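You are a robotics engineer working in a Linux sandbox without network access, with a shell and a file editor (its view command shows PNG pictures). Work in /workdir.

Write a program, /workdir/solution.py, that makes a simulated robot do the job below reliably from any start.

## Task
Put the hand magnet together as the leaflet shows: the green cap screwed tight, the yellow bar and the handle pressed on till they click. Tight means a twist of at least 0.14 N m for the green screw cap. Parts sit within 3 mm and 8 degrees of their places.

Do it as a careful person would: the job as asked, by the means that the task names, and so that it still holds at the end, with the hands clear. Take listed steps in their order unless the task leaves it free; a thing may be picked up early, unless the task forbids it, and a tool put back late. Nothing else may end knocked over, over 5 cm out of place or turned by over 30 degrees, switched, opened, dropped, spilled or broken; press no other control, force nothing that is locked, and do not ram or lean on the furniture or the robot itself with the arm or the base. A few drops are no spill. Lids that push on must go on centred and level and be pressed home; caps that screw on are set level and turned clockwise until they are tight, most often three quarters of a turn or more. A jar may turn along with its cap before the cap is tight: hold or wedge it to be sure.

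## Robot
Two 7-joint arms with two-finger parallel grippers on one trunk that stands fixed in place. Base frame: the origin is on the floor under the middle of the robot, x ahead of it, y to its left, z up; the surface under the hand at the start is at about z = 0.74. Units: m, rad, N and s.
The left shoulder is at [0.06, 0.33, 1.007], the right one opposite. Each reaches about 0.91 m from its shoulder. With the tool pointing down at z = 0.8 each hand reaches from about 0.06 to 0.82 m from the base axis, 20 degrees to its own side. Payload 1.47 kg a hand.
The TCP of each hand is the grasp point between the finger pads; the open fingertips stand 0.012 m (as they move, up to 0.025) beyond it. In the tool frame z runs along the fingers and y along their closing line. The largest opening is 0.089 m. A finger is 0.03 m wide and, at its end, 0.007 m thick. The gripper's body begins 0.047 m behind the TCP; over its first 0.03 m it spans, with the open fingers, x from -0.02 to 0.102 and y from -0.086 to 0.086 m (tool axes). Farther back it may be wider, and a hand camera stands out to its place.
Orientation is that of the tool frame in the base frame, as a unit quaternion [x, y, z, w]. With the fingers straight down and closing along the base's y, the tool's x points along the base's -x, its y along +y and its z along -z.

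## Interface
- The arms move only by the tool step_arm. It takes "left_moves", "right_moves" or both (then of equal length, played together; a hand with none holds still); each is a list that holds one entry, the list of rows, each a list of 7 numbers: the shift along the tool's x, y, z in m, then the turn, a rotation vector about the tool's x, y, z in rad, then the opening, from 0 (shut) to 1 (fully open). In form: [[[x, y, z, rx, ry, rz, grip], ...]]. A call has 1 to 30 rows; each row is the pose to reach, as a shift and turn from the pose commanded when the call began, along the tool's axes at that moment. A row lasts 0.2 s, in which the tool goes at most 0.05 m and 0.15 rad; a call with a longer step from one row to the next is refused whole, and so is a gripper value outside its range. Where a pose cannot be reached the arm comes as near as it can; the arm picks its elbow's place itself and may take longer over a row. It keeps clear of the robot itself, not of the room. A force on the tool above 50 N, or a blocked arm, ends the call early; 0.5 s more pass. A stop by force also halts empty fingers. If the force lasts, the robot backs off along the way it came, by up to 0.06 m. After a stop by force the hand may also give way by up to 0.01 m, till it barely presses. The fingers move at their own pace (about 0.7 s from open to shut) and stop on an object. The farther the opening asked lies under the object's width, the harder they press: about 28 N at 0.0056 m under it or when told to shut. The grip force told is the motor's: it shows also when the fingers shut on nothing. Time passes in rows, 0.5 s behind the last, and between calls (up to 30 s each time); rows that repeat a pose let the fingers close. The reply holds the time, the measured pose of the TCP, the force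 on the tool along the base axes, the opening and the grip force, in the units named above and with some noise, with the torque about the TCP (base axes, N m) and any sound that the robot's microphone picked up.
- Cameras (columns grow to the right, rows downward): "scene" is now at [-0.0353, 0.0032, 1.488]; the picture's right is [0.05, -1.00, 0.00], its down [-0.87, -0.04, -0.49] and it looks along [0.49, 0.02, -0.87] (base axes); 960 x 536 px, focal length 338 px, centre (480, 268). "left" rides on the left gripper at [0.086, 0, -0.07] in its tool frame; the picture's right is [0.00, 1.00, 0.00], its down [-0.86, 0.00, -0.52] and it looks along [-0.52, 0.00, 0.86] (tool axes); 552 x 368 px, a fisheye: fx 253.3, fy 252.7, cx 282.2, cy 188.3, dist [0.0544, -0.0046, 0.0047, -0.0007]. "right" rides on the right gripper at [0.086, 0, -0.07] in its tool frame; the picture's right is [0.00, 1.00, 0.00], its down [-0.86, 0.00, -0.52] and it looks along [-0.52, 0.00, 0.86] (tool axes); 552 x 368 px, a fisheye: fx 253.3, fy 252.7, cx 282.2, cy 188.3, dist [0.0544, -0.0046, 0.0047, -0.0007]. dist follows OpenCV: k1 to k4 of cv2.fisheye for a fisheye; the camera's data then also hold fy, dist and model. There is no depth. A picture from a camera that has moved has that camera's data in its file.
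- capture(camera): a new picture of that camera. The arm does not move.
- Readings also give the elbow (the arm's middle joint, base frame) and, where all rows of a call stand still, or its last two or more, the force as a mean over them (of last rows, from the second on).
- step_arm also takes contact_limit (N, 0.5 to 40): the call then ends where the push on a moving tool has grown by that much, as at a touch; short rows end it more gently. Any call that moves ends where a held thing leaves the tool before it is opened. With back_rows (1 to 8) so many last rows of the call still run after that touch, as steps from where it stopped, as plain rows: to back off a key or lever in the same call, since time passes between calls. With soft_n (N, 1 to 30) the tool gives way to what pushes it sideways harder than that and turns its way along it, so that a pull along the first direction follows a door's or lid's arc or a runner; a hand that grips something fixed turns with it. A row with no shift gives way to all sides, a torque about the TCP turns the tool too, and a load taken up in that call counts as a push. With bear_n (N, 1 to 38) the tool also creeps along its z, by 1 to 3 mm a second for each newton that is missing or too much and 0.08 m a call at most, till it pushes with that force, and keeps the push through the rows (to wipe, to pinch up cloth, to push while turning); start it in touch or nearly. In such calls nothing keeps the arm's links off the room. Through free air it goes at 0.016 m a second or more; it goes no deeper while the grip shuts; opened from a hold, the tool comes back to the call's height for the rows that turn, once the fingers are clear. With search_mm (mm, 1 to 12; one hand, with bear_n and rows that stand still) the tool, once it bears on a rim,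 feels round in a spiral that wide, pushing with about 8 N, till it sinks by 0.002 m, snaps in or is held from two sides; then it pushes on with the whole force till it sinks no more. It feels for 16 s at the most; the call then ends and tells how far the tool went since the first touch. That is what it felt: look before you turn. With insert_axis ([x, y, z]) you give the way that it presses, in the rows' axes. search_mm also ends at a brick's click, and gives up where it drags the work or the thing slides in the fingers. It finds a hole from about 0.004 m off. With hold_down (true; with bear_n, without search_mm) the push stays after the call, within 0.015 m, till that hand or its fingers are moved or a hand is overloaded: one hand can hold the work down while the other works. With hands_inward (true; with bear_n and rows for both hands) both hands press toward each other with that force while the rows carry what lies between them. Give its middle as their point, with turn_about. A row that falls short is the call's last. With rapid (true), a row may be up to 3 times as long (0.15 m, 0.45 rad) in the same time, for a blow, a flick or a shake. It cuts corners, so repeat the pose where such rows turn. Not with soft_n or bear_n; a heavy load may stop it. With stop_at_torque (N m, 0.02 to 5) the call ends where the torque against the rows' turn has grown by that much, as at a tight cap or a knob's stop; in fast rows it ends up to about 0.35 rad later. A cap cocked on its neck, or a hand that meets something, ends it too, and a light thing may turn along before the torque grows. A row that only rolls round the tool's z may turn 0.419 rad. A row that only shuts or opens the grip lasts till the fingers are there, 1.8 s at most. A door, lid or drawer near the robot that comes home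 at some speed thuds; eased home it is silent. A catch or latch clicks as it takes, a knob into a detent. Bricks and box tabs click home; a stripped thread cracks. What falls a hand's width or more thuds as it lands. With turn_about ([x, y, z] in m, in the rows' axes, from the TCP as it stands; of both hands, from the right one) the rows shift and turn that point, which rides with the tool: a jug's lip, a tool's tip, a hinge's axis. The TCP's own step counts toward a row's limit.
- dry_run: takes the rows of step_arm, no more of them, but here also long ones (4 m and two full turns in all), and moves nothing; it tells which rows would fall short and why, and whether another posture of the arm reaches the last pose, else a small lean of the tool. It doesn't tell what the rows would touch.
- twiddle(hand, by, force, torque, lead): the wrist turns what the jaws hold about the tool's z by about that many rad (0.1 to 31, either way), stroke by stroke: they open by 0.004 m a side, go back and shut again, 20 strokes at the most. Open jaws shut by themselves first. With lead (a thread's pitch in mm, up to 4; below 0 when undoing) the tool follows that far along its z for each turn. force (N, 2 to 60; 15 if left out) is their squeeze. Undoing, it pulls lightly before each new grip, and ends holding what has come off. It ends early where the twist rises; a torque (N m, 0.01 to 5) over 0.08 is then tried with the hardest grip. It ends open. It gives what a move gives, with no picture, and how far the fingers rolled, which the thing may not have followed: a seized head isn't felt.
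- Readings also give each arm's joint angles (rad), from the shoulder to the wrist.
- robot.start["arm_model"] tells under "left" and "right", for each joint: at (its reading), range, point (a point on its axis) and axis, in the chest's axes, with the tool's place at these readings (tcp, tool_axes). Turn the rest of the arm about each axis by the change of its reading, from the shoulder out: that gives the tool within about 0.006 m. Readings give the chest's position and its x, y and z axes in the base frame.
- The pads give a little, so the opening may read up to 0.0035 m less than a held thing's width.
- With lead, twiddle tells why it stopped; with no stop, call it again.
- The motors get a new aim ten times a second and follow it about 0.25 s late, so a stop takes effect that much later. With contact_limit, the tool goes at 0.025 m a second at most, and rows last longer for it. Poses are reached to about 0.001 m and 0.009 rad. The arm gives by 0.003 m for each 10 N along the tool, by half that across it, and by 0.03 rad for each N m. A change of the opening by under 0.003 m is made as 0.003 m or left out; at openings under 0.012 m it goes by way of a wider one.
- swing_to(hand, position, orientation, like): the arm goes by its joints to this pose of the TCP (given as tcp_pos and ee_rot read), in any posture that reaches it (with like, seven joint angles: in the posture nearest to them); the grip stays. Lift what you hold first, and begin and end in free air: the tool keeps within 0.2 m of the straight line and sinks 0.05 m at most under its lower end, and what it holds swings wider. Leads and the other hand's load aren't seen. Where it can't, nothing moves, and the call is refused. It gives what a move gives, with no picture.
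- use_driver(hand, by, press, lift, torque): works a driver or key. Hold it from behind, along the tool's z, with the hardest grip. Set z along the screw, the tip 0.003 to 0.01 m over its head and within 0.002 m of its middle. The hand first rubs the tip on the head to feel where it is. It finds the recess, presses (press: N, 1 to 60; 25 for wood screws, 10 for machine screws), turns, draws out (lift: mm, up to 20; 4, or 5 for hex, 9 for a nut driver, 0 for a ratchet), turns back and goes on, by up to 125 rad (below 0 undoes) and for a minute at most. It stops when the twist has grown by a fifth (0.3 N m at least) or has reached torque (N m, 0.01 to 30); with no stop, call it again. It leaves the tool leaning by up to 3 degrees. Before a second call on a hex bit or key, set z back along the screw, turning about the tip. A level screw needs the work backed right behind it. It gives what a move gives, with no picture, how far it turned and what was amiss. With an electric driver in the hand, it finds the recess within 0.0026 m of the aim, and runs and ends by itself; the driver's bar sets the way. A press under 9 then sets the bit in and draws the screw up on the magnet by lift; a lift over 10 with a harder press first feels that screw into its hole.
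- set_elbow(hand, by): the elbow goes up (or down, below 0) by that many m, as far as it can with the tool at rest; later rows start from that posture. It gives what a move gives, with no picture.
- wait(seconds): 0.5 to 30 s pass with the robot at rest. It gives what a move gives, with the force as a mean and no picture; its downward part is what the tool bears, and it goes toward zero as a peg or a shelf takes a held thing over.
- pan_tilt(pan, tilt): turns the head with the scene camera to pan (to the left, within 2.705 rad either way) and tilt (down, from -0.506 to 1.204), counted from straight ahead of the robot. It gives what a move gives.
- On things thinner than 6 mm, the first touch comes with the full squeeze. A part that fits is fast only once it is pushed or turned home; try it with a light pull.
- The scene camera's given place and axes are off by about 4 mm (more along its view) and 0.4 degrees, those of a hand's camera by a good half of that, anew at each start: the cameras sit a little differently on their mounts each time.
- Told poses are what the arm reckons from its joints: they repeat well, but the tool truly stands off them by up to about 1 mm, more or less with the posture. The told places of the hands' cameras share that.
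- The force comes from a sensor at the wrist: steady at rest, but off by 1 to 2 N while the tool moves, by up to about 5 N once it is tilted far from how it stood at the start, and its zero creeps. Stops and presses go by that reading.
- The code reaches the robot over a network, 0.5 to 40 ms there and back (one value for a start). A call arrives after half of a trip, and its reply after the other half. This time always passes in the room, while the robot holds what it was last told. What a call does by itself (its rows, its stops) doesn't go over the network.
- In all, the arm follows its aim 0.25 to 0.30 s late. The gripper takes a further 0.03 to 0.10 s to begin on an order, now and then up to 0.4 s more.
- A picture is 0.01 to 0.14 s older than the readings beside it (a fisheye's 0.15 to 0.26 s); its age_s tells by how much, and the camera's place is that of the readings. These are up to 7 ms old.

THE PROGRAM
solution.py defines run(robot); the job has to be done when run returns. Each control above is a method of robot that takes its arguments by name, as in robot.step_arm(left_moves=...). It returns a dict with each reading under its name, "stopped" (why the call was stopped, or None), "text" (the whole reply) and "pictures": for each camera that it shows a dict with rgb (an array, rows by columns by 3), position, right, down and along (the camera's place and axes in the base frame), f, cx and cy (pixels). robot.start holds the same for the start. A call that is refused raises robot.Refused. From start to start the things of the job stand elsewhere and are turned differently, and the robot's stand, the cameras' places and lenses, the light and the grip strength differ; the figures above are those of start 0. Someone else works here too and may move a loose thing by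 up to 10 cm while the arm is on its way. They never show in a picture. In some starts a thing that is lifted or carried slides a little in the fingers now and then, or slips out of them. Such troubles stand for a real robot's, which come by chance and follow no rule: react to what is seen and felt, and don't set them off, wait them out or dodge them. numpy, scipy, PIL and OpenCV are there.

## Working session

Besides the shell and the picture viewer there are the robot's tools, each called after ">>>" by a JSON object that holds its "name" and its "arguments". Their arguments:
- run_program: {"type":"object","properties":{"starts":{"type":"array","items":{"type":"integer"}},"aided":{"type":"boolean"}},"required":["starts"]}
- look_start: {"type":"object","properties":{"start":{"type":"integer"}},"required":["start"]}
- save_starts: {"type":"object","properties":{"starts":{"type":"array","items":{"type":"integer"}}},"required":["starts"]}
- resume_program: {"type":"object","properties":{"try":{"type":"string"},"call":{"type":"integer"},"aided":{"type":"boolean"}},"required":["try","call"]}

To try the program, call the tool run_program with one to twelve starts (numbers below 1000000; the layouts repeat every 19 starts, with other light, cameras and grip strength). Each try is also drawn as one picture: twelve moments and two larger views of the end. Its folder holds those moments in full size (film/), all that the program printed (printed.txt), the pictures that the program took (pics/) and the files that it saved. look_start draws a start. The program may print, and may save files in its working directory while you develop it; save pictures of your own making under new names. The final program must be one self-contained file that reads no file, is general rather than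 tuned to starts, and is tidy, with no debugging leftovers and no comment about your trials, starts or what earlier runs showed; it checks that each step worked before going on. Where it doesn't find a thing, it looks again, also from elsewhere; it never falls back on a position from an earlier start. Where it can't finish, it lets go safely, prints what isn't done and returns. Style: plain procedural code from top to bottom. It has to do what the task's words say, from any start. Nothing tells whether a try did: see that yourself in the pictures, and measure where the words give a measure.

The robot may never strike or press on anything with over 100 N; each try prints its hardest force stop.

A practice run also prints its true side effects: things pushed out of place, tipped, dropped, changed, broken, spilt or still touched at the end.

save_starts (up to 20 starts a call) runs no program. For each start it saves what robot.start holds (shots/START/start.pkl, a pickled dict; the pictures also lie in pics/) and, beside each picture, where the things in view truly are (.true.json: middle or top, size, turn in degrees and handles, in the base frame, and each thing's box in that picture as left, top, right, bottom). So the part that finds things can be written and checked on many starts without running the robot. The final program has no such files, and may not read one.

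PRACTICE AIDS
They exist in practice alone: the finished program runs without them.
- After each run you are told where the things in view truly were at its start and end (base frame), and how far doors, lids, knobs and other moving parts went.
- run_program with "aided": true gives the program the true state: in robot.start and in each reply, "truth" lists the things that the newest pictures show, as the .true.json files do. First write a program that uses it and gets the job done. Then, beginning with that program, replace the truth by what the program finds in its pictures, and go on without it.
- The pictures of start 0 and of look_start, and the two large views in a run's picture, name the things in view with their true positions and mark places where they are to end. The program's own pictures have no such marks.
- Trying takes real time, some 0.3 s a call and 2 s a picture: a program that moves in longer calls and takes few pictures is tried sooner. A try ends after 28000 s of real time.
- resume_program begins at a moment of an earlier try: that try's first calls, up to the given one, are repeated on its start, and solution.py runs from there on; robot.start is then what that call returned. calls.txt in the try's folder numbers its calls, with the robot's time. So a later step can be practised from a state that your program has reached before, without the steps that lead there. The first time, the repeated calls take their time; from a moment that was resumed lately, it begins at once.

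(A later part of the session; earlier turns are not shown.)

```bash
cd /workdir && cat src/60_planning.py
```

```text
# ---------------------------------------------------------------- planning how to take and set a part

ALL_ROUND = range(0, 360, 15)

# Where a part may be gripped: a frame on it, its width there, and the headings of the closing line.
HOLDS = dict(
    rod=[(pose(Z * height), 0.0076, ALL_ROUND) for height in (0.094, 0.082, 0.07)],
    magnet=[(pose(Z * 0.0062), 0.0378, ALL_ROUND)],
    buffer=[(pose(Z * 0.0048), 0.028, ALL_ROUND)],
    spring=[(pose(Z * height), 0.0152, ALL_ROUND) for height in (0.024, 0.017)],
    cap=[(pose(Z * 0.0095), 0.0527, ALL_ROUND), (pose(Z * 0.001), 0.059, ALL_ROUND)],
    bar=[(pose(Z * 0.015), 0.0413, (90, 270)), (pose(Z * 0.015), 0.0166, (0, 180)),
         (pose(Z * 0.0103) @ turned(X, 90), 0.0195, (0, 180))],
    handle=[(pose(Z * 0.1053) @ turned(Y, 90), 0.0174, range(0, 360, 10))])

# Heights of a part's foot over the board: where it is looked at before it goes on, where it can
# first meet the work, under which it is surely on, how low it is taken at most, and where it ends.
HEIGHTS = {name: dict(zip(("look", "entry", "on", "lowest", "seat"), BOARD_Z + np.array(mm) / 1e3))
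           for name, mm in dict(rod=(88, 64, 52, 3, 6), magnet=(150, 110, 90, 56, 8.5),
                                buffer=(142, 110, 90, 56, 20.5), spring=(132, 110, 90, 40, 29.5),
                                cap=(178, 110, 67, 56, 54), bar=(132, 110, 105.5, 97, 101),
                                handle=(135, 71, 63, 52, 56)).items()}
TIPPING = dict(bar=70, cap=135)  # degrees by which a part that lies upside down must be tipped
STAND_OFF = 0.045
LOOSENING = 0.008
HOPELESS = -50


def merit_of(plan):
    return plan["merit"]


def upside_down(T):
    return T[2, 2] < -0.5


def on_can(height, heading=0):
    """The upright pose on the can's axis at this height."""
    return pose((*where["can"][:2, 3], height)) @ turned(Z, heading)


def deepen(name, tools, width, opening):
    """How deep the hold can lie between the pads for each tool pose; below 0 where they don't fit."""
    near = [solid for solid in bench(name) if distance_to([solid])(tools[:1, :3, 3])[0] < 0.08]
    ground = distance_to([solid for solid in near if solid.get("ground")] + TRUNK)
    things = distance_to([solid for solid in near if not solid.get("ground")] + TRUNK)
    own = distance_to(placed(MODELS[name]["solids"], where[name]))
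    shut, wide = (skin(fingers(w), 0.005) - Z * tip_reach(width) for w in (width, opening))
    depth = np.full(len(tools), 0.012)
    for _ in range(5):
        inner, outer = (carry(tools, points) + (depth[:, None] * tools[:, :3, 2])[:, None] for points in (shut, wide))
        lack = -np.min([ground(inner).min(1) - 0.0012, ground(outer).min(1) - 0.0012, own(outer).min(1) - 0.0015,
                        own(inner).min(1) + 0.0008, things(outer).min(1) - 0.003], 0)
        depth -= np.maximum(lack, 0) / -tools[:, 2, 2]
    return np.where(lack < 0.0004, depth, -1)


def grasps(name):
    """The ways in which the fingers fit round a part as it lies, each with its merit for taking
    the part and its fitness for setting it on: from above, in the camera's sight."""
    T, found = where[name], []
    for rank, (hold, width, headings) in enumerate(HOLDS[name]):
        tools = np.array([T @ hold @ turned(Z, heading) @ turned(Y, lean) @ DOWN
                          for heading in headings for lean in range(-180, 180, 15)])
        tools = tools[(tools[:, 2, 2] < -0.5) & (abs(tools[:, 2, 1]) < 0.65)]
        if not len(tools):
            continue
        tools = tools[np.argsort(4 * tools[:, 2, 2] + 1.5 * tools[:, :3, 2] @ T[:3, 2])[:80]]
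        sights = clear_sight(name, carry(tools, EYE - np.outer((0.015, 0.015 + STAND_OFF), Z))).min(1)
        for spare, aside in itertools.product((0.016, 0.008), (0, -0.008, 0.008, -0.012, 0.012)):
            shifted = tools @ pose(X * aside)
            for U, sight, depth in zip(shifted, sights, deepen(name, shifted, width, width + spare)):
                grasp = np.linalg.inv(T) @ U @ pose(Z * (depth - tip_reach(width)))
                unfit = (grasp[2, 2] > 0.3 or (name == "bar" and abs(grasp[2, 1]) > 0.5)
                         or (name == "rod" and grasp[2, 0] > 0.1) or (name == "cap" and rank > 0))
                fitness = 3 * ramp(unit(carry(grasp, EYE))[2], 0, 0.5) - 1.5 * grasp[2, 2] - 0.25 * rank - 100 * unfit
                merit = 3 * ramp(depth, 0, 0.007) - 4 * U[2, 2] + 80 * spare - (aside / 0.011) ** 2 + 5 * sight
                if upside_down(T):
                    merit -= 12 * U[2, 0] * (name == "cap") + 3 * rank * (name == "bar")
                if depth > 0.001:
                    found.append(dict(merit=merit, fitness=fitness, grasp=grasp, point=hold[:3, 3],
                                      width=width, opening=width + spare))
    return found


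def release_height(name, plan):
    """How low a part can be taken before the opened hand comes near the can or the board."""
    points = carry(plan["grasp"], hand_skin(plan["width"] + LOOSENING))
    distance = distance_to(bench(*[part for part in HOLDS if part not in fitted]))
    for height in HEIGHTS[name]["lowest"] + np.arange(0, 0.06, 0.0015):
        if distance(carry(on_can(height, plan.get("heading", 0)), points)).min() > 0.002:
            break
    return height


def room_and_ease(side, tools, widths, solids, solids_for_fingers):
    """For rows of tool poses that are passed in turn: the joints for the first, and a merit
    from the room round hand and arm and the ease of the posture, very low where it won't do."""
    distance = distance_to(solids)
    finger_distance = distance_to([solid for solid in solids_for_fingers if not solid.get("ground")])
    tips = np.array([skin(fingers(width), 0.006) for width in widths])
    body = np.array([skin(hand_body(width) + CAMERA_BODY, 0.015) for width in widths])
    (joints, cost), gap = postures(side, tools[:, 0]), np.ones(len(tools))
    for goals in tools.transpose(1, 0, 2, 3):
        reached, awkward = reach_for(side, goals, joints)
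        cost = np.maximum(cost, awkward + 1e3 * (abs(reached - joints)[:, :6].max(1) > 1))
        gap = np.min([gap, finger_distance(carry(goals, tips)).min(1), distance(carry(goals, body)).min(1) - 0.003,
                      arm_clearance(side, reached, distance) / 2], 0)
    return joints, 2 * ramp(gap, 0, 0.012) - 0.3 * cost - 100 * (gap < 0.002)


def backed_off(T):
    return [T @ pose(-Z * back) for back in (STAND_OFF, STAND_OFF / 2, 0)]


def final_heading():
    """Bar and handle end up along the board's length."""
    return np.degrees(turn_of(where["board"])[2]) + 90


def with_setting(name, plan):
    """The plan with the best heading from which to set the part on the can."""
    heights, headings = HEIGHTS[name], final_heading() + np.array(ALL_ROUND)
    low = max(release_height(name, plan), heights["seat"])
    tools = np.array([[on_can(heights["look"], heading) @ plan["grasp"],
                       *backed_off(on_can(low, heading) @ plan["grasp"])] for heading in headings])
    joints, merit = room_and_ease(plan["side"], tools, [plan["width"] + LOOSENING],
                                  obstacles(name), obstacles(name, "can", *fitted))
    merit += (name in ("bar", "handle")) * abs(np.cos(np.radians(ALL_ROUND)))
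    best = merit.argmax()
    return dict(plan, heading=headings[best], set_joints=joints[best],
                merit=plan["merit"] + merit[best] - 100 * (low > heights["on"]) - 15 * (low - heights["seat"]))


def plan_for(name, failed, setting):
    """The best way to take a part, unlike the tool poses that failed, with the way to set it on
    the can if asked; or None."""
    options = [dict(plan, merit=plan["merit"] + setting * plan["fitness"]
                    - 2 * sum(alike(where[name] @ plan["grasp"], T, 0.008, 25) for T in failed))
               for plan in grasps(name)]
    options = sorted((plan for plan in options if plan["merit"] > HOPELESS), key=merit_of, reverse=True)
    for start in range(0, min(len(options), 300), 50):
        batch, plans = options[start:start + 50], []
        tools = np.array([backed_off(where[name] @ plan["grasp"]) for plan in batch])
        for side in hands:
            joints, merits = room_and_ease(side, tools, [plan["opening"] for plan in batch], obstacles(), obstacles(name))
            takes = [dict(plan, side=side, joints=angles, merit=plan["merit"] + merit)
                     for plan, angles, merit in zip(batch, joints, merits) if merit > HOPELESS]
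            plans += [with_setting(name, plan) if setting else plan for plan in sorted(takes, key=merit_of)[-3:]]
        if plans and max(map(merit_of, plans)) > HOPELESS:
            return max(plans, key=merit_of)
    return None


def free_place(name, plan):
    """The tool's pose for laying a held part on a free piece of the board: a quarter turn round
    from how it lay, and tipped so that it falls over if it lay upside down."""
    taken, headings = plan["taken"], (90, -90)
    if upside_down(taken @ np.linalg.inv(plan["grasp"])):
        tip = min(TIPPING.get(name, 0), 88 - np.degrees(np.arcsin(taken[2, 0])))
        taken, headings = taken @ turned(Y, tip), range(0, 360, 45)
    load = carry(np.linalg.inv(plan["grasp"]), MODELS[name]["skin"])
    spots = carry(where["board"], grid(np.linspace(-0.06, 0.06, 5), np.linspace(-0.2, 0.2, 15), 0)).reshape(-1, 3)
    tools = []
    for heading in headings:
        T = turned(Z, heading) @ taken
        points, body = carry(T, load), carry(T, skin(hand_body(plan["opening"]) + CAMERA_BODY, 0.015))
        foot = (points.min(0) + points.max(0)) / 2 * (X + Y) + min(points[:, 2].min(), body[:, 2].min() - 0.007) * Z
        tools += [pose(spot - foot) @ T for spot in spots]
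    room = distance_to(bench()[2:])(carry(np.array(tools), load)).min(1)
    merit = room_and_ease(plan["side"], np.array([backed_off(T) for T in tools]), [plan["opening"]],
                          obstacles(), obstacles())[1]
    return tools[np.argmax(merit + 6 * ramp(room, 0, 0.04))]
```

```bash
cd /workdir && cat src/70_job.py
```

```text
# ---------------------------------------------------------------- taking and setting parts

ORDER = ("rod", "magnet", "buffer", "spring", "cap", "bar", "handle")
AS_TAKEN = (0.0004, 0.002, 0.0004, 0.002, 0.012, 0.001)
AS_SLID = (0.003, 0.001, 0.003, 0.01, 0.1, 0.005)
AS_KNOWN = (0.0005, 0.0005, 1e-6, 1e-6, 1e-6, 1e-6)
ON_CAN = (0.003, 0.003, 0.003, 0.03, 0.03, 0.1)
SET_ON = (0.002, 0.002, 0.0005, 0.01, 0.01, 0.1)
INNER = ("magnet", "buffer", "spring")
CAP_WIDTH = 0.0527
EMPTY = 0.002
TIGHT = 0.18

# Height of the top over the foot, width there, and how far down the fingers take it to turn it.
TOPS = dict(bar=(0.02, 0.0166, 0.008), handle=(0.114, 0.0174, 0.014))

# Offsets of the aim, toward the camera and across, for when a part meets the work.
OFFSETS = np.array([(0, 0), (0, 0), (1, 0), (-1, 0), (0, 1), (0, -1), (2, 0), (-2, 0),
                    (1.3, 1.3), (-1.3, -1.3), (-1.3, 1.3), (1.3, -1.3), (3, 0), (-3, 0)]) * 0.0011


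def holding(plan):
    return -0.004 < reading(plan["side"], "opening") - plan["width"] < 0.003


def let_go(side, width):
    """Opens the fingers a little and draws the hand back along them."""
    set_fingers(side, width + LOOSENING)
    hands[side]["load"] = []
    glide(side, backed_off(tool(side))[0], pace=0.012)


def take(name, plan):
    """Grips a part where it lies; tells whether the hand has it."""
    side = plan["side"]
    make_way(side)
    set_fingers(side, plan["opening"])
    if not (travel(side, backed_off(where[name] @ plan["grasp"])[0], plan["joints"]) and still_there(name, look(side))):
        return False
    glide(side, where[name] @ plan["grasp"], pace=0.003, contact_limit=4)
    if still_there(name, look(side)) and alike(tool(side), where[name] @ plan["grasp"], 0.004, 4):
        offset = (np.linalg.inv(where[name] @ plan["grasp"]) @ tool(side))[:3, 3]
        glide(side, tool(side) @ pose(-offset * Y))
        set_fingers(side, 0)
        forget(name, doubted=reading(side, "opening") < EMPTY)
        if holding(plan):
            plan.update(grasp=plan["grasp"] @ pose(offset * (X + Z)), taken=tool(side))
            hands[side]["load"] = placed(MODELS[name]["solids"], np.linalg.inv(plan["grasp"]))
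            return True
    elif name in where:
        forget(name)
    let_go(side, plan["opening"] - LOOSENING)
    return False


def put_down(side):
    """Lowers the hand's load till it touches, or till the hand's body nearly does, and lets go."""
    width = float(reading(side, "opening"))
    load, body = (carry(tool(side), skin(solids, 0.005))[:, 2].min()
                  for solids in (hands[side]["load"], hand_body(width) + CAMERA_BODY))
    way = max(TABLE_Z - 0.003 - load, BOARD_Z + 0.005 - body)
    glide(side, nudged(tool(side), way * Z), pace=0.002, contact_limit=3)
    let_go(side, width)


def lay_aside(name, plan):
    """Lays a held part down on a free piece of the board, or else back where it lay."""
    side = plan["side"]
    for T in (free_place(name, plan), plan["taken"]):
        there = travel(side, nudged(T, 0.025 * Z))
        if there or reading(side, "opening") < EMPTY:
            break
    last_seen[name] = carry(tool(side) @ np.linalg.inv(plan["grasp"]), MODELS[name]["middle"])
    if reading(side, "opening") > EMPTY:
        put_down(side)
    hands[side]["load"] = []


def receiver(name):
    """The thing that a part goes on or into, and the middle of its top."""
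    goal = dict(rod="can", handle="cap").get(name, "rod")
    return goal, carry(where[goal], Z * MODELS[goal]["skin"][:, 2].max())


def beside_load(name, side, T):
    """T, shifted so that the held part doesn't hide the thing that it goes on."""
    toward = unit((carry(T, EYE) - receiver(name)[1]) * (X + Y))
    for shift in (0, 0.012, 0.024, 0.036, -0.03, -0.06):
        sight = np.linspace(carry(T, EYE) + shift * toward, receiver(name)[1], 40)
        if distance_to(placed(hands[side]["load"], nudged(T, shift * toward)))(sight).min() > 0.005:
            return nudged(T, shift * toward)
    return T


def in_hand(name, plan, view):
    """Score and pose of a held part: as the plan has it, unless a slide in the fingers fits the
    picture clearly better. A spring's coils offer edges all over, so there it takes more."""
    model, cover, T = MODELS[name], bench(), tool(plan["side"]) @ np.linalg.inv(plan["grasp"])
    axes = pose(carry(T, plan["point"]), turn_of(tool(plan["side"])))
    twist = (X if name == "handle" else Y) * min(0.3, 0.012 / model["extent"])
    kept = fit(model, T, [view], AS_TAKEN, cover, axes, (3, 2, 1.5, 1))
    finds = [(edge_score(model, kept, [view], cover), 0, kept)]
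    for x, z, sign in itertools.product((0, -0.005, 0.005), (0, 0.005, 0.01), (0, -1, 1)):
        slid = axes @ pose((x, 0, z), sign * twist)
        U = fit(model, slid @ np.linalg.inv(axes) @ T, [view], AS_SLID, cover, slid)
        way = np.linalg.norm(carry(U, model["skin"]) - carry(kept, model["skin"]), axis=1).mean()
        handicap = (0.04 + 0.16 * ramp(way, 0, 0.012)) * (2.5 if name == "spring" else 1)
        finds.append((edge_score(model, U, [view], cover), handicap, U))
    score, _, U = max(finds, key=lambda find: find[0] - find[1])
    log("in hand", name, np.round([finds[0][0], score], 2), log_way(np.linalg.inv(axes) @ U @ np.linalg.inv(T) @ axes))  #DEV
    log_part("held", name, U)  #DEV
    return score, U


def take_aim(name, plan):
    """Holds the part upright over the can and looks; where it has slid far, the plan is made anew.
    Gives the tool's pose in the part's frame and how far off the can's axis the part has to
    go, or None if it can't go on from this grip."""
    side, goal = plan["side"], receiver(name)[0]
    for _ in range(4):
        above = beside_load(name, side, on_can(HEIGHTS[name]["look"], plan["heading"]) @ plan["grasp"])
        if plan["merit"] < HOPELESS or not approach(side, above, plan["set_joints"]) or not holding(plan):
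            return None
        view = look(side)
        score, T = in_hand(name, plan, view)
        if score < 0.3:
            return None
        grasp = np.linalg.inv(T) @ tool(side)
        hands[side]["load"] = placed(MODELS[name]["solids"], np.linalg.inv(grasp))
        if alike(grasp, plan["grasp"], 0.006, 5):
            cover = bench(goal) + placed(MODELS[name]["solids"], T)
            seen = fit(MODELS[goal], where[goal], [view], AS_KNOWN, cover, reaches=(3, 2, 1.5, 1))
            log_part("goal %.2f" % edge_score(MODELS[goal], seen, [view], cover), goal, seen)  #DEV
            if edge_score(MODELS[goal], seen, [view], cover) < 0.3:
                seen = where[goal]
            return grasp, (seen - where["can"])[:3, 3] * (X + Y)
        plan.update(with_setting(name, dict(plan, grasp=grasp, merit=0)))
        log("NOTE replan%.0f" % plan["merit"])  #DEV
    return None


def set_on(name, plan):
    """Takes the held part to the can and lowers it into place; tells whether it went on."""
    side, heights = plan["side"], HEIGHTS[name]
    for ahead, across in OFFSETS:
        aim = take_aim(name, plan)
        if aim is None:
            return False
        (grasp, aside), low = aim, release_height(name, dict(plan, grasp=aim[0]))
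        centred = on_can(0, plan["heading"]) @ grasp
        sideways = unit(np.cross(Z, carry(centred, EYE) - on_can(0)[:3, 3]))
        shift = aside + ahead * np.cross(sideways, Z) + across * sideways
        free = (glide(side, nudged(centred, shift + heights["look"] * Z))
                and glide(side, nudged(centred, shift + (heights["entry"] + 0.015) * Z), 0.005, contact_limit=4)
                and glide(side, nudged(centred, shift + max(low, heights["on"] - 0.012) * Z), 0.0015, contact_limit=3))
        foot = (tool(side) @ np.linalg.inv(grasp))[2, 3]
        log("thread", name, ahead, across, "foot %.4f low %.4f" % (foot, low))  #DEV
        if not holding(plan):
            return False
        if foot < heights["on"]:
            if free:
                glide(side, nudged(centred, shift * (name not in INNER) + low * Z), 0.002, contact_limit=3)
            return True
        glide(side, nudged(centred, shift + heights["look"] * Z), 0.015)
    return False


def colour_at(view, colour, points):
    return np.median(sample(view["colours"][colour], project(view, points)[None]))


def seated(name, plan):
    """Looks at the can from above; tells whether the part has come to its seat there."""
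    side, seat = plan["side"], on_can(HEIGHTS[name]["seat"], plan["heading"])
    make_way(side)
    set_fingers(side, 0.066)
    travel(side, wound_back(side, on_can(0.98 if name == "handle" else 0.92) @ DOWN, 4.5 * (name == "cap")))
    view = look(side)
    score, T = refit(name, seat, [view], ON_CAN)
    log_part("sitting %.2f" % score, name, T)  #DEV
    there = score > (0.3 if name == "rod" else 0.42) and alike(T, seat, 0.011, 20)
    if name in ("magnet", "buffer"):
        shaft = where["rod"][:3, 3] + np.outer((0.04, 0.045, 0.05, 0.055), Z)
        ring = seat[:3, 3] + 0.01 * Z + np.outer((-0.011, -0.009, 0.009, 0.011), view["pose"][:3, 0])
        log("ring", name, colour_at(view, "yellow", shaft), colour_at(view, "yellow", ring), colour_at(view, "brightness", ring))  #DEV
        if name == "magnet":
            there, link["magnet's brightness"] = colour_at(view, "yellow", ring) < 0.5, colour_at(view, "brightness", ring)
        else:
            there = colour_at(view, "brightness", ring) > link["magnet's brightness"] + 0.3
        if colour_at(view, "yellow", shaft) < 0.3:
            where[name] = refit(name, on_can(BOARD_Z + 0.064), [view], ON_CAN)[1]
            return False
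    if there:
        where[name] = seat if name in INNER else pose((*T[:2, 3], seat[2, 3]), turn_of(T) * Z)
        if name in ("rod", "cap", *INNER):
            where["rod"] = fit(MODELS["rod"], where["rod"], [view], UPRIGHT, bench("rod"))
    return there


def bear(side, force, shift=(0, 0, 0)):
    """Pushes along the fingers with this force, and keeps pushing after the call."""
    return send(side, [[*(shift @ tool(side)[:3, :3]), 0, 0, 0]] * 8, bear_n=force)


def roll(side, angle, pace, **options):
    count = int(np.ceil(abs(angle) / pace))
    return send(side, np.outer(np.arange(1, count + 1) / count, [0, 0, 0, 0, 0, angle]), **options)


def over_cap(side):
    """Looks at the cap from above; gives its pose and the tool's pose for a stroke on it."""
    above = wound_back(side, where["cap"] @ pose(Z * 0.06) @ DOWN, 4.5)
    set_fingers(side, CAP_WIDTH + 0.014)
    travel(side, above)
    score, cap = refit("cap", where["cap"], [look(side)], ON_CAN)
    log_part("over %.2f" % score, "cap", cap)  #DEV
    where["cap"] = pose((*cap[:2, 3], HEIGHTS["cap"]["seat"]))
    return cap, pose(cap[:3, 3] + Z * (0.0045 + tip_reach(CAP_WIDTH)), turn_of(above))


def cap_stroke(side, grip):
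    """Turns the cap clockwise, bearing down so that the can can't turn along; tells whether it got tight."""
    glide(side, grip, pace=0.004, contact_limit=4)
    set_fingers(side, 0)
    rest, twist, turn = reading(side, "wrist_torque")[2], 0, 0
    bear(side, 30)
    while twist < TIGHT and turn < 4.4:
        left = TIGHT + 0.05 - (reading(side, "wrist_torque")[2] - rest)
        free = roll(side, 1.5, 0.1, bear_n=30, stop_at_torque=float(max(0.02, left)))
        twist, turn = reading(side, "wrist_torque")[2] - rest if free else TIGHT, turn + 1.5
    bear(side, 1)
    set_fingers(side, CAP_WIDTH + 0.014)
    return twist >= TIGHT


def screw_cap(side):
    """Screws the cap down; tells whether it is tight, level and at its seat."""
    cap, grip = over_cap(side)
    for _ in range(8):
        if not cap_stroke(side, grip):
            roll(side, -4.5, 0.4)
            grip[2, 3] = max(grip[2, 3] - 0.0014, HEIGHTS["cap"]["seat"] + 0.0045 + tip_reach(CAP_WIDTH))
            continue
        cap, grip = over_cap(side)
        if cap[2, 3] < HEIGHTS["cap"]["seat"] + 0.002 and cap[2, 2] > np.cos(np.radians(4)):
            return True
    return False


def turn_straight(name, side):
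    """Turns the loosely set bar or handle along the board; tells whether it stands so."""
    top, width, depth = TOPS[name]
    for _ in range(4):
        heading = np.degrees(np.arctan2(where[name][1, 0], where[name][0, 0]))
        wrong = (final_heading() - heading + 90) % 180 - 90
        log("heading", name, wrong)  #DEV
        if abs(wrong) < 2.5:
            return True
        grips = np.array([where[name] @ pose(Z * (top - depth + tip_reach(width))) @ turned(Z, flip) @ DOWN
                          for flip in (0, 180)])
        grip = grips[abs(postures(side, grips @ turned(Z, -wrong / 2))[0][:, 6]).argmin()]
        set_fingers(side, width + 0.02)
        travel(side, nudged(grip, 0.03 * Z))
        seen = refit(name, where[name], [look(side)], SET_ON)[1]
        log_part("to turn", name, seen)  #DEV
        turn = np.degrees(turn_of(seen @ np.linalg.inv(where[name]))[2])
        grip = nudged(grip, (seen - where[name])[:3, 3] * (X + Y)) @ turned(Z, -turn)
        glide(side, grip, pace=0.003, contact_limit=3)
        set_fingers(side, width - 0.002)
        glide(side, grip @ turned(Z, turn - wrong))
        let_go(side, width + 0.012)
        seen = refit(name, nudged(seen, 0, Z * np.radians(wrong - turn)), [look(side)], SET_ON)[1]
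        log_part("turned", name, seen)  #DEV
        where[name] = pose((*seen[:2, 3], HEIGHTS[name]["seat"]), turn_of(seen) * Z)
    return False


def press_home(name, side):
    """Presses on the bar or handle with shut fingers, harder and harder; tells whether it snapped."""
    set_fingers(side, 0)
    presses = np.array([where[name] @ pose(Z * (TOPS[name][0] + tip_reach(0))) @ turned(Z, flip) @ DOWN
                        for flip in (0, 180)])
    press = presses[np.argmax(presses[:, :3, 0] @ tool(side)[:3, 0])]
    approach(side, nudged(press, 0.015 * Z))
    glide(side, nudged(press, -0.006 * Z), pace=0.0015, contact_limit=2)
    touch, snaps = tool(side)[:3, 3], link["snaps"]
    for force in (10, 17, 24, 31, 38, 38):
        if link["snaps"] == snaps:
            bear(side, force, (touch - tool(side)[:3, 3] + 0.00015 * reading(side, "force")) * (X + Y))
    if link["snaps"] == snaps:
        send(side, np.outer((1, 2, 3, 3, 3), [0, 0, 0.001, 0, 0, 0]))
    glide(side, nudged(tool(side), 0.055 * Z), pace=0.005)
    return link["snaps"] > snaps


def click_on(name, side):
    """Sets the bar or handle straight and presses it home, looking afresh if it doesn't snap."""
    for _ in range(3):
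        if turn_straight(name, side) and press_home(name, side):
            return True
        set_fingers(side, 0.05)
        seen = refit(name, where[name], [look(side)], SET_ON)[1]
        log_part("unsnapped", name, seen)  #DEV
        where[name] = pose((*seen[:2, 3], HEIGHTS[name]["seat"]), turn_of(seen) * Z)
    return False


def deliver(name, plan):
    """Brings a held part to its seat, or else lays it aside; tells whether it is seated.
    A part that slips out is sought on the bench first, and then on the can."""
    side = plan["side"]
    if "heading" in plan and set_on(name, plan):
        last_seen[name] = on_can(0)[:3, 3]
        let_go(side, plan["width"])
        return seated(name, plan)
    if reading(side, "opening") > EMPTY:
        lay_aside(name, plan)
        return False
    hands[side]["load"], last_seen[name] = [], tool(side)[:3, 3]
    log("LOST", name, tool(side)[:3, 3])  #DEV
    search_from(last_seen[name])
    return name not in where and "heading" in plan and seated(name, plan)


def put_on(name):
    """Gets a part from the bench onto the can; gives the hand that did it. Where it lies
    too awkwardly for that, it is first laid elsewhere."""
    failed = []
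    for _ in range(15):
        find_missing()
        plan = plan_for(name, failed, True) or plan_for(name, failed, False)
        log_plan(name, plan)  #DEV
        if plan is None:
            forget(name, doubted=True)
            continue
        grip = where[name] @ plan["grasp"]
        if not take(name, plan):
            failed.append(grip)
        elif deliver(name, plan):
            fitted.append(name)
            return plan["side"]
    raise RuntimeError(f"the {name} could not be put on")


def start_up(robot):
    link.update(robot=robot, reply=robot.start, snaps=0)
    for state in (where, fitted, last_seen, doubts):
        state.clear()
    for side, sign in (("left", 1), ("right", -1)):
        hands[side] = dict(model=robot.start["arm_model"][side], sign=sign, aim=told_tool(side), load=[],
                           chest=frame(*robot.start["chest axes"], robot.start["chest position"]),
                           width=float(reading(side, "opening")), fix=np.eye(4), drift=np.eye(4))


def fit_part(name):
    side = put_on(name)
    if name == "cap" and not screw_cap(side):
        raise RuntimeError("the cap did not get tight")
    if name in ("bar", "handle") and not click_on(name, side):
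        raise RuntimeError(f"the {name} did not click")


def run(robot):
    start_up(robot)
    to_do = list(ORDER)
    try:
        if not restore(robot):  #DEV
            search_views(survey_board())  #UNDENT
        to_do = [name for name in ORDER if name not in fitted]  #DEV
        while to_do:
            checkpoint(to_do[0])  #DEV
            fit_part(to_do[0])
            to_do.pop(0)
    except (RuntimeError, robot.Refused) as trouble:
        print(f"Not done: {', '.join(to_do)} ({trouble}).")
        log_trouble()  #DEV
    for side in hands:
        if hands[side]["load"]:
            put_down(side)
        park(side)
    log_end()  #DEV
```

```bash
cd /workdir && cat dev_hooks.py build.py t15.py digest.py; ls runs
```

```text
# ================================================================ dev hooks
import pickle, time, traceback, os, glob
DEV = dict(truth={}, calls=0, views=[], marks=[], t0=time.time())
TRUE_NAMES = dict(cap='green screw cap', handle='bow handle', rod='brass pull rod', bar='yellow release bar', magnet='ring magnet', buffer='buffer ring', spring='return spring', can='magnet can')
TRUE_MID = dict(cap=.008, handle=.0572, rod=.052, bar=.010, magnet=.006, buffer=.0045, spring=.0165, can=.031)
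np.set_printoptions(precision=2, suppress=True, linewidth=250)


def log(*a):
    with open('log.txt', 'a') as f:
        print(*a, file=f)


def log_way(T):
    return '%s%s' % (np.round(T[:3, 3] * 1e3, 1), np.round(np.degrees(turn_of(T)), 1))


def log_call(name, a):
    r = link['reply']; DEV['calls'] += 1
    side = a.get('hand') or ('left' if 'left_moves' in a else 'right' if 'right_moves' in a else None)
    if side:
        opts = {k: v for k, v in a.items() if k in ('contact_limit', 'bear_n', 'stop_at_torque', 'search_mm', 'soft_n')}
        log('    #%d %.0fs %s %s' % (DEV['calls'], r['clock'], name, side), opts or '', np.round(reading(side, 'tcp_pos') * 1e3, 1), 'F', r[side + '_force'], 'T', r[side + '_wrist_torque'],
            'w', r[side + '_opening'], r[side + '_finger_force'], r.get('heard') or '', (r['stopped'] or '')[:110], np.round(reading(side, 'joint angles'), 1) if name == 'swing_to' else '')


def log_view(side, shot, view, cover):
    d = hands[side]['drift']
    DEV['views'].append(dict(side=side, shot=shot, pose=view['pose'], fix=hands[side]['fix'], where=dict(where), load=hands[side]['load'], marks=[]))
    log('  view', len(DEV['views']) - 1, side, 'drift', (carry(d, shot[1][:3, 3]) - shot[1][:3, 3]) * 1e3, np.degrees(turn_of(d)), 'board %.2f n %d' % (edge_score(MODELS['board'], where['board'], [view], cover), len(in_sight(view, MODELS['board'], where['board'], cover)[0])))


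def log_part(tag, name, T):
    t = DEV['truth'].get(TRUE_NAMES[name]); c = carry(T, TRUE_MID[name] * Z); tilt = np.degrees(np.arccos(np.clip(T[2, 2], -1, 1)))
    if DEV['views']: DEV['views'][-1]['marks'].append((tag, name, T))
    log(tag, name, np.round(c * 1e3, 1), 'tilt %.1f yaw %.1f' % (tilt, np.degrees(np.arctan2(T[1, 0], T[0, 0]))), '' if t is None else 'ERR %s true tilt %s yaw %s' % (np.round((c - t['centre']) * 1e3, 1), t['tilt'], t['yaw']))


def log_plan(name, p):
    if p is None: return log('PLAN', name, None)
    U = where[name] @ p['grasp']; g = p['grasp']; pt = carry(np.linalg.inv(g), p['point'])
    log('PLAN', name, p['side'], 'merit %.1f pick lean %.0f place lean %.0f cam up %.2f heading %.0f open %.3f depth %.1f aside %.1f hold %.3f low %.3f' % (
        p['merit'], np.degrees(np.arccos(min(1, -U[2, 2]))), np.degrees(np.arccos(min(1, -g[2, 2]))), g[2, 0], p.get('heading', -999), p['opening'], (tip_reach(p['width']) - pt[2]) * 1e3, pt[0] * 1e3, p['point'][2], release_height(name, p)), p['joints'], p.get('set_joints'))


def log_trouble():
    log(traceback.format_exc())


def checkpoint(name):
    log('=====', name, 'after call', DEV['calls'], 'real %.0fs' % (time.time() - DEV['t0']))
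    pickle.dump(dict(where=where, fitted=fitted, hands=hands, doubts=doubts, mb=link.get("magnet's brightness"), calls=DEV['calls'], clock=link['reply']['clock'], tcp=link['reply']['left_tcp_pos']), open('state_%s.pkl' % name, 'wb'))


def restore(robot):
    real = robot.capture
    def capture(camera):
        r = real(camera=camera); DEV['calls'] += 1
        t = r.get('truth')
        if t: DEV['truth'].update({x['name']: x for x in (t['things'] if isinstance(t, dict) else t)})
        return r
    robot.capture = capture
    if robot.start['clock'] < 1: return False
    for s in RESUME:
        s = pickle.loads(s)
        if abs(s['clock'] - robot.start['clock']) < 0.3:
            where.update(s['where']); fitted.extend(s['fitted']); hands.update(s['hands']); doubts.extend(s['doubts']); DEV['calls'] = s['calls']; link["magnet's brightness"] = s.get('mb') or -1.3
            return True
    raise ValueError('no state for clock %s' % robot.start['clock'])


def log_end():
    log('END real %.0fs' % (time.time() - DEV['t0']), fitted)


_run = run
def run(robot):
    try:
        _run(robot)
    except Exception:
        log_trouble(); raise
    finally:
        for v in DEV['views']:
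            p = v['shot'][0]; v['shot'] = (dict(p, rgb=cv2.imencode('.png', np.asarray(p['rgb']))[1]), *v['shot'][1:])
        pickle.dump(DEV['views'], open('views.pkl', 'wb'))
"""build.py dev [state.pkl ...] | final"""
import sys,glob
src='\n\n'.join(open(f).read().rstrip('\n')+'\n' for f in sorted(glob.glob('/workdir/src/*.py')))
if sys.argv[1]=='final':
    out=[]
    for l in src.split('\n'):
        if l.endswith('#DEV'): continue
        if l.endswith('  #UNDENT'): l=l[4:-9]
        out.append(l)
    src='\n'.join(out)
else:
    src+=open('/workdir/dev_hooks.py').read()+'\nRESUME=%r\n'%[open(f,'rb').read() for f in sys.argv[2:]]
open('/workdir/solution.py','w').write(src)
compile(src,'solution.py','exec'); print(len(src.split('\n')),'lines')
from dev import *
st=pickle.load(open('shots/0/start.pkl','rb'))
class R: start=st
for s in map(int,sys.argv[1:]):
    start_up(R); where.update(pickle.load(open(f'where{s}.pkl','rb'))); print('--',s)
    for n in [n for n in ORDER if n in where]:
        t0=time.process_time(); p=plan_for(n,[],True) or plan_for(n,[],False); print('%.1fs'%(time.process_time()-t0),end=' '); log_plan(n,p)
        where[n]=on_can(HEIGHTS[n]['seat'],90); fitted.append(n)
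"""digest.py RUN [starts]: one line per part with what happened"""
import sys,glob,re,os
run=sys.argv[1]
ds=sorted(glob.glob(f'runs/{run}_start*'),key=lambda d:int(d.split('start')[1]))
if len(sys.argv)>2: ds=[d for d in ds if d.split('start')[1] in sys.argv[2:]]
for d in ds:
    s=int(d.split('start')[1]); print('---',s,'layout',s%19)
    if not os.path.exists(d+'/log.txt'): continue
    cur=[]
    for l in open(d+'/log.txt'):
        w=l.split()
        if not w: continue
        if l.startswith('====='): 
            if cur: print('  ',' '.join(cur))
            cur=[w[1].upper()+'@'+w[4]]
        elif l.startswith('PLAN'):
            if w[2]=='None': cur.append('NOPLAN')
            else: cur.append('[%s %s/%s%s]'%(w[2][0],w[7],w[10],'' if w[15]!='-999' else ' aside'))
        elif l.startswith('search'): cur.append('s:%s%s'%(w[2][:3],w[1][1:]))
        elif l.startswith('there') and float(w[1])<.45: cur.append('there'+w[1][1:])
        elif l.startswith('neighbour') and float(w[2])<.3: cur.append('nb:%s%s'%(w[1][:3],w[2][1:]))
        elif l.startswith('in hand'):
            a,b=map(float,re.findall(r'[\d.]+',l.split(']')[0])); 
            if max(a,b)<.45 or b>a+.08: cur.append('hand%.2f/%.2f'%(a,b))
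        elif l.startswith('goal') and float(w[1])<.4: cur.append('goal'+w[1][1:])
        elif l.startswith('thread'): cur.append('t'+w[5][2:5])
        elif l.startswith('sitting') and w[2] not in ('magnet','buffer'): cur.append('sit'+w[1][1:])
        elif l.startswith('ring'): cur.append('ring%.1f/%.1f/%.2f'%tuple(map(float,w[2:5])))
        elif l.startswith('over'): cur.append('cap'+re.search(r'([\d.]+) *\] tilt ([\d.]+)',l).expand(r'\1/\2'))
        elif l.startswith('heading'): cur.append('h%.0f'%float(w[2]))
        elif l.startswith(('LOST','REFUSED','unsnapped','Runtime','NOTE')): cur.append(w[0] if w[0]!='NOTE' else '_'.join(w[1:]))
        elif l.startswith('    #'):
            if ' snap' in l: cur.append('SNAP'+''.join(re.findall(r"bear_n': (\d+)",l)))
            for k in ('thud','crack','click','clatter'):
                if k in l: cur.append(k.upper())
            if 'stopped' in l and 'the torque' in l: cur.append('TQ')
            elif 'stopped' in l and 'changed by as much' not in l: cur.append('STOP(%s)'%l.split('stopped')[1].strip()[:70])
        elif l.startswith('END'): cur.append('END'+w[2])
    print('  ',' '.join(cur))
002_start0
003_start0
004_start0
005_start0
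006_start0
007_start0
008_start0
009_start0
010_start0
011_start0
011_start1
011_start2
011_start3
011_start4
011_start5
011_start6
011_start7
011_start8
011_start9
012_start0
012_start13
012_start4
013_start0
014_start0
015_start19
015_start20
015_start21
015_start22
015_start23
015_start24
016_start19
016_start20
016_start21
016_start22
016_start23
016_start24
016_start25
016_start26
016_start27
016_start28
017_start26
018_start24
018_start26
018_start29
018_start30
018_start31
018_start32
018_start33
018_start34
018_start35
018_start36
018_start37
```

```bash
cd /workdir && export OMP_NUM_THREADS=1 && cat dev.py | head -40; timeout 500 python t15.py 0 4 2>&1 | tail -20
```

```text
import glob,pickle,sys,time
exec('\n'.join(open(f).read() for f in sorted(glob.glob('/workdir/src/*.py'))+['/workdir/dev_hooks.py']))
log=print
np.set_printoptions(precision=2,suppress=True,linewidth=200)
def toolpose(v):
    T=np.eye(4); T[:3,:3]=Rotation.from_quat(v['quat']).as_matrix(); T[:3,3]=v['tcp']; return T
def load(s,fix=None,run='011'):
    V=pickle.load(open(f'/workdir/runs/{run}_start{s}/views.pkl','rb')); out=[]
    for v in V:
        w=make_view(v['pic']) if v['hand']=='scene' else make_view(v['pic'],toolpose(v),v['w'],fix[v['hand']] if fix else np.eye(4))
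        w.update(tag=v['tag'],hand=v['hand'],raw=v); out.append(w)
    return out,{t['name']:t for v in V for t in v['truth']}
def draw(view,items,zoom=3,size=None,at=None,mask=False):
    """items: list of point arrays (base frame)"""
    px=[project(view,p) for p in items if len(p)]
    im=np.ascontiguousarray(np.uint8(view['rgb'])[:,:,::-1])
    if mask: im[view["free"]<.5]//=2
    if size:
        c=project(view,np.array(at)) if at is not None else np.vstack(px).mean(0); o=np.round(c-size/2)
        im=cv2.warpAffine(im,np.float32([[1,0,-o[0]],[0,1,-o[1]]]),(size,size))
    else: o=np.zeros(2)
    im=cv2.resize(im,None,fx=zoom,fy=zoom,interpolation=cv2.INTER_CUBIC)
    for k,P in enumerate(px):
        for u in ((P-o+.5)*zoom-.5): cv2.circle(im,(int(round(u[0])),int(round(u[1]))),1 if zoom>2.5 else 0,[(0,0,255),(255,0,0),(255,0,255),(0,255,255)][k%4],-1)
    return im
def sheet(ims,n,name='v.png'):
    ims=list(ims)
    while len(ims)%n: ims.append(ims[0]*0)
    cv2.imwrite('/workdir/'+name,np.vstack([np.hstack(ims[i:i+n]) for i in range(0,len(ims),n)]))
def label(im,t): cv2.putText(im,t,(3,14),0,0.45,(0,0,255),1); return im
NAMES=dict(cap='green screw cap',handle='bow handle',rod='brass pull rod',bar='yellow release bar',magnet='ring magnet',buffer='buffer ring',spring='return spring',can='magnet can',board='magnet work board')
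MID=dict(cap=.008,handle=.0572,rod=.052,bar=.010,magnet=.006,buffer=.0045,spring=.0165,can=.031)
def err(n,P,T):
    t=T[NAMES[n]]; e=(carry(P,MID[n]*Z)-t['centre'])*1e3; tilt=np.degrees(np.arccos(P[2,2]))
    return e,tilt-t['tilt']
def register(v,B):
    B1=fit(MODELS['board'],B,[v],reaches=(4,3,2,1.5,1),slack=(.002,)*3+(.008,)*3)
    v['pose']=B@np.linalg.inv(B1)@v['pose']; add_colours(v,B)
-- 0
2.5s PLAN rod left merit 21.7 pick lean 0 place lean 0 cam up -0.00 heading 270 open 0.024 depth 12.0 aside -0.0 hold 0.094 low 0.752 [ 0.8   0.18  0.08  2.02 -0.02  0.94  0.06] [ 0.56 -0.03  0.02  2.14  0.    1.03  0.06]
1.7s PLAN magnet right merit 20.4 pick lean 0 place lean 0 cam up -0.00 heading 315 open 0.054 depth 6.3 aside -0.0 hold 0.006 low 0.814 [ 1.07  0.5   0.13  1.84 -0.08  0.81  1.23] [ 0.77  0.33  0.06  1.74 -0.02  1.07  0.06]
1.7s PLAN buffer left merit 19.0 pick lean 0 place lean 0 cam up -0.00 heading 135 open 0.044 depth 3.3 aside 0.0 hold 0.005 low 0.814 [ 0.11 -0.37 -0.1   2.88 -0.06  0.63  0.09] [ 0.56  0.    0.02  2.19 -0.    0.95  0.06]
2.1s PLAN spring left merit 21.1 pick lean 0 place lean 0 cam up -0.00 heading 315 open 0.031 depth 12.0 aside 0.0 hold 0.024 low 0.804 [ 0.38 -0.14 -0.04  2.63 -0.01  0.65 -0.12] [ 0.56  0.    0.02  2.19 -0.    0.95  0.06]
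2.1s PLAN cap right merit 21.6 pick lean 0 place lean 0 cam up -0.00 heading 195 open 0.069 depth 7.3 aside -0.0 hold 0.009 low 0.805 [ 0.5   0.2  -0.    2.26  0.    0.68 -0.38] [ 0.77  0.31  0.06  1.69 -0.02  1.14  0.06]
1.6s PLAN bar left merit 18.3 pick lean 0 place lean 90 cam up 1.00 heading 360 open 0.057 depth 5.8 aside 0.0 hold 0.015 low 0.846 [ 0.94  0.32  0.12  2.1  -0.05  0.73  2.82] [-0.02  0.38 -0.03  2.39  1.53  1.6  -2.78]
1.9s PLAN handle left merit 17.6 pick lean 3 place lean 100 cam up 0.00 heading 405 open 0.033 depth 6.3 aside 0.0 hold 0.105 low 0.801 [ 0.97  0.58  0.1   1.66 -0.05  0.95 -1.34] [ 0.47 -0.23 -0.14  2.97  2.69  1.38 -1.43]
-- 4
2.4s PLAN rod right merit 21.7 pick lean 0 place lean 0 cam up -0.00 heading 330 open 0.024 depth 12.0 aside -0.0 hold 0.094 low 0.752 [ 0.53  0.08  0.01  2.15 -0.    0.92  0.  ] [ 0.62  0.46  0.03  1.49 -0.01  1.19 -0.13]
1.7s PLAN magnet left merit 19.7 pick lean 12 place lean 15 cam up -0.26 heading 315 open 0.054 depth 5.0 aside -0.0 hold 0.006 low 0.816 [ 0.73  0.07  0.06  2.5  -0.35  0.45  1.08] [0.44 0.42 0.02 1.6  0.26 1.21 1.13]
1.7s PLAN buffer left merit 19.8 pick lean 0 place lean 0 cam up -0.00 heading 195 open 0.044 depth 4.5 aside -0.0 hold 0.005 low 0.814 [ 0.4  -0.2  -0.03  2.77 -0.01  0.57  0.04] [ 0.55  0.36  0.01  1.72 -0.    1.06  0.03]
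2.2s PLAN spring right merit 21.0 pick lean 0 place lean 0 cam up -0.00 heading 180 open 0.031 depth 12.0 aside -0.0 hold 0.024 low 0.804 [ 0.53  0.38  0.01  1.96 -0.    0.8   0.01] [ 0.62  0.48  0.03  1.54 -0.01  1.12 -0.13]
2.1s PLAN cap right merit 21.6 pick lean 0 place lean 0 cam up -0.00 heading 240 open 0.069 depth 7.5 aside 0.0 hold 0.009 low 0.805 [ 0.33  0.39 -0.04  1.98  0.02  0.77 -0.73] [ 0.62  0.46  0.03  1.48 -0.01  1.21 -0.13]
1.4s PLAN bar right merit 19.6 pick lean 15 place lean 75 cam up 0.97 heading 435 open 0.057 depth 4.8 aside 8.0 hold 0.015 low 0.846 [0.49 0.14 0.   2.33 0.17 0.9  0.41] [ 1.01  0.47  0.01  2.04 -1.64  1.2   2.48]
1.9s PLAN handle right merit 18.9 pick lean 1 place lean 100 cam up 0.00 heading 105 open 0.033 depth 4.5 aside 0.0 hold 0.105 low 0.801 [ 0.75  0.86  0.04  1.17 -0.01  1.12 -0.78] [ 0.86  0.23  0.03  2.42 -2.5   1.35  1.28]
```

```bash
cd /workdir && python build.py dev && python -m pyflakes solution.py 2>&1 | head
```

```text
1508 lines
python3.13: No module named pyflakes
```

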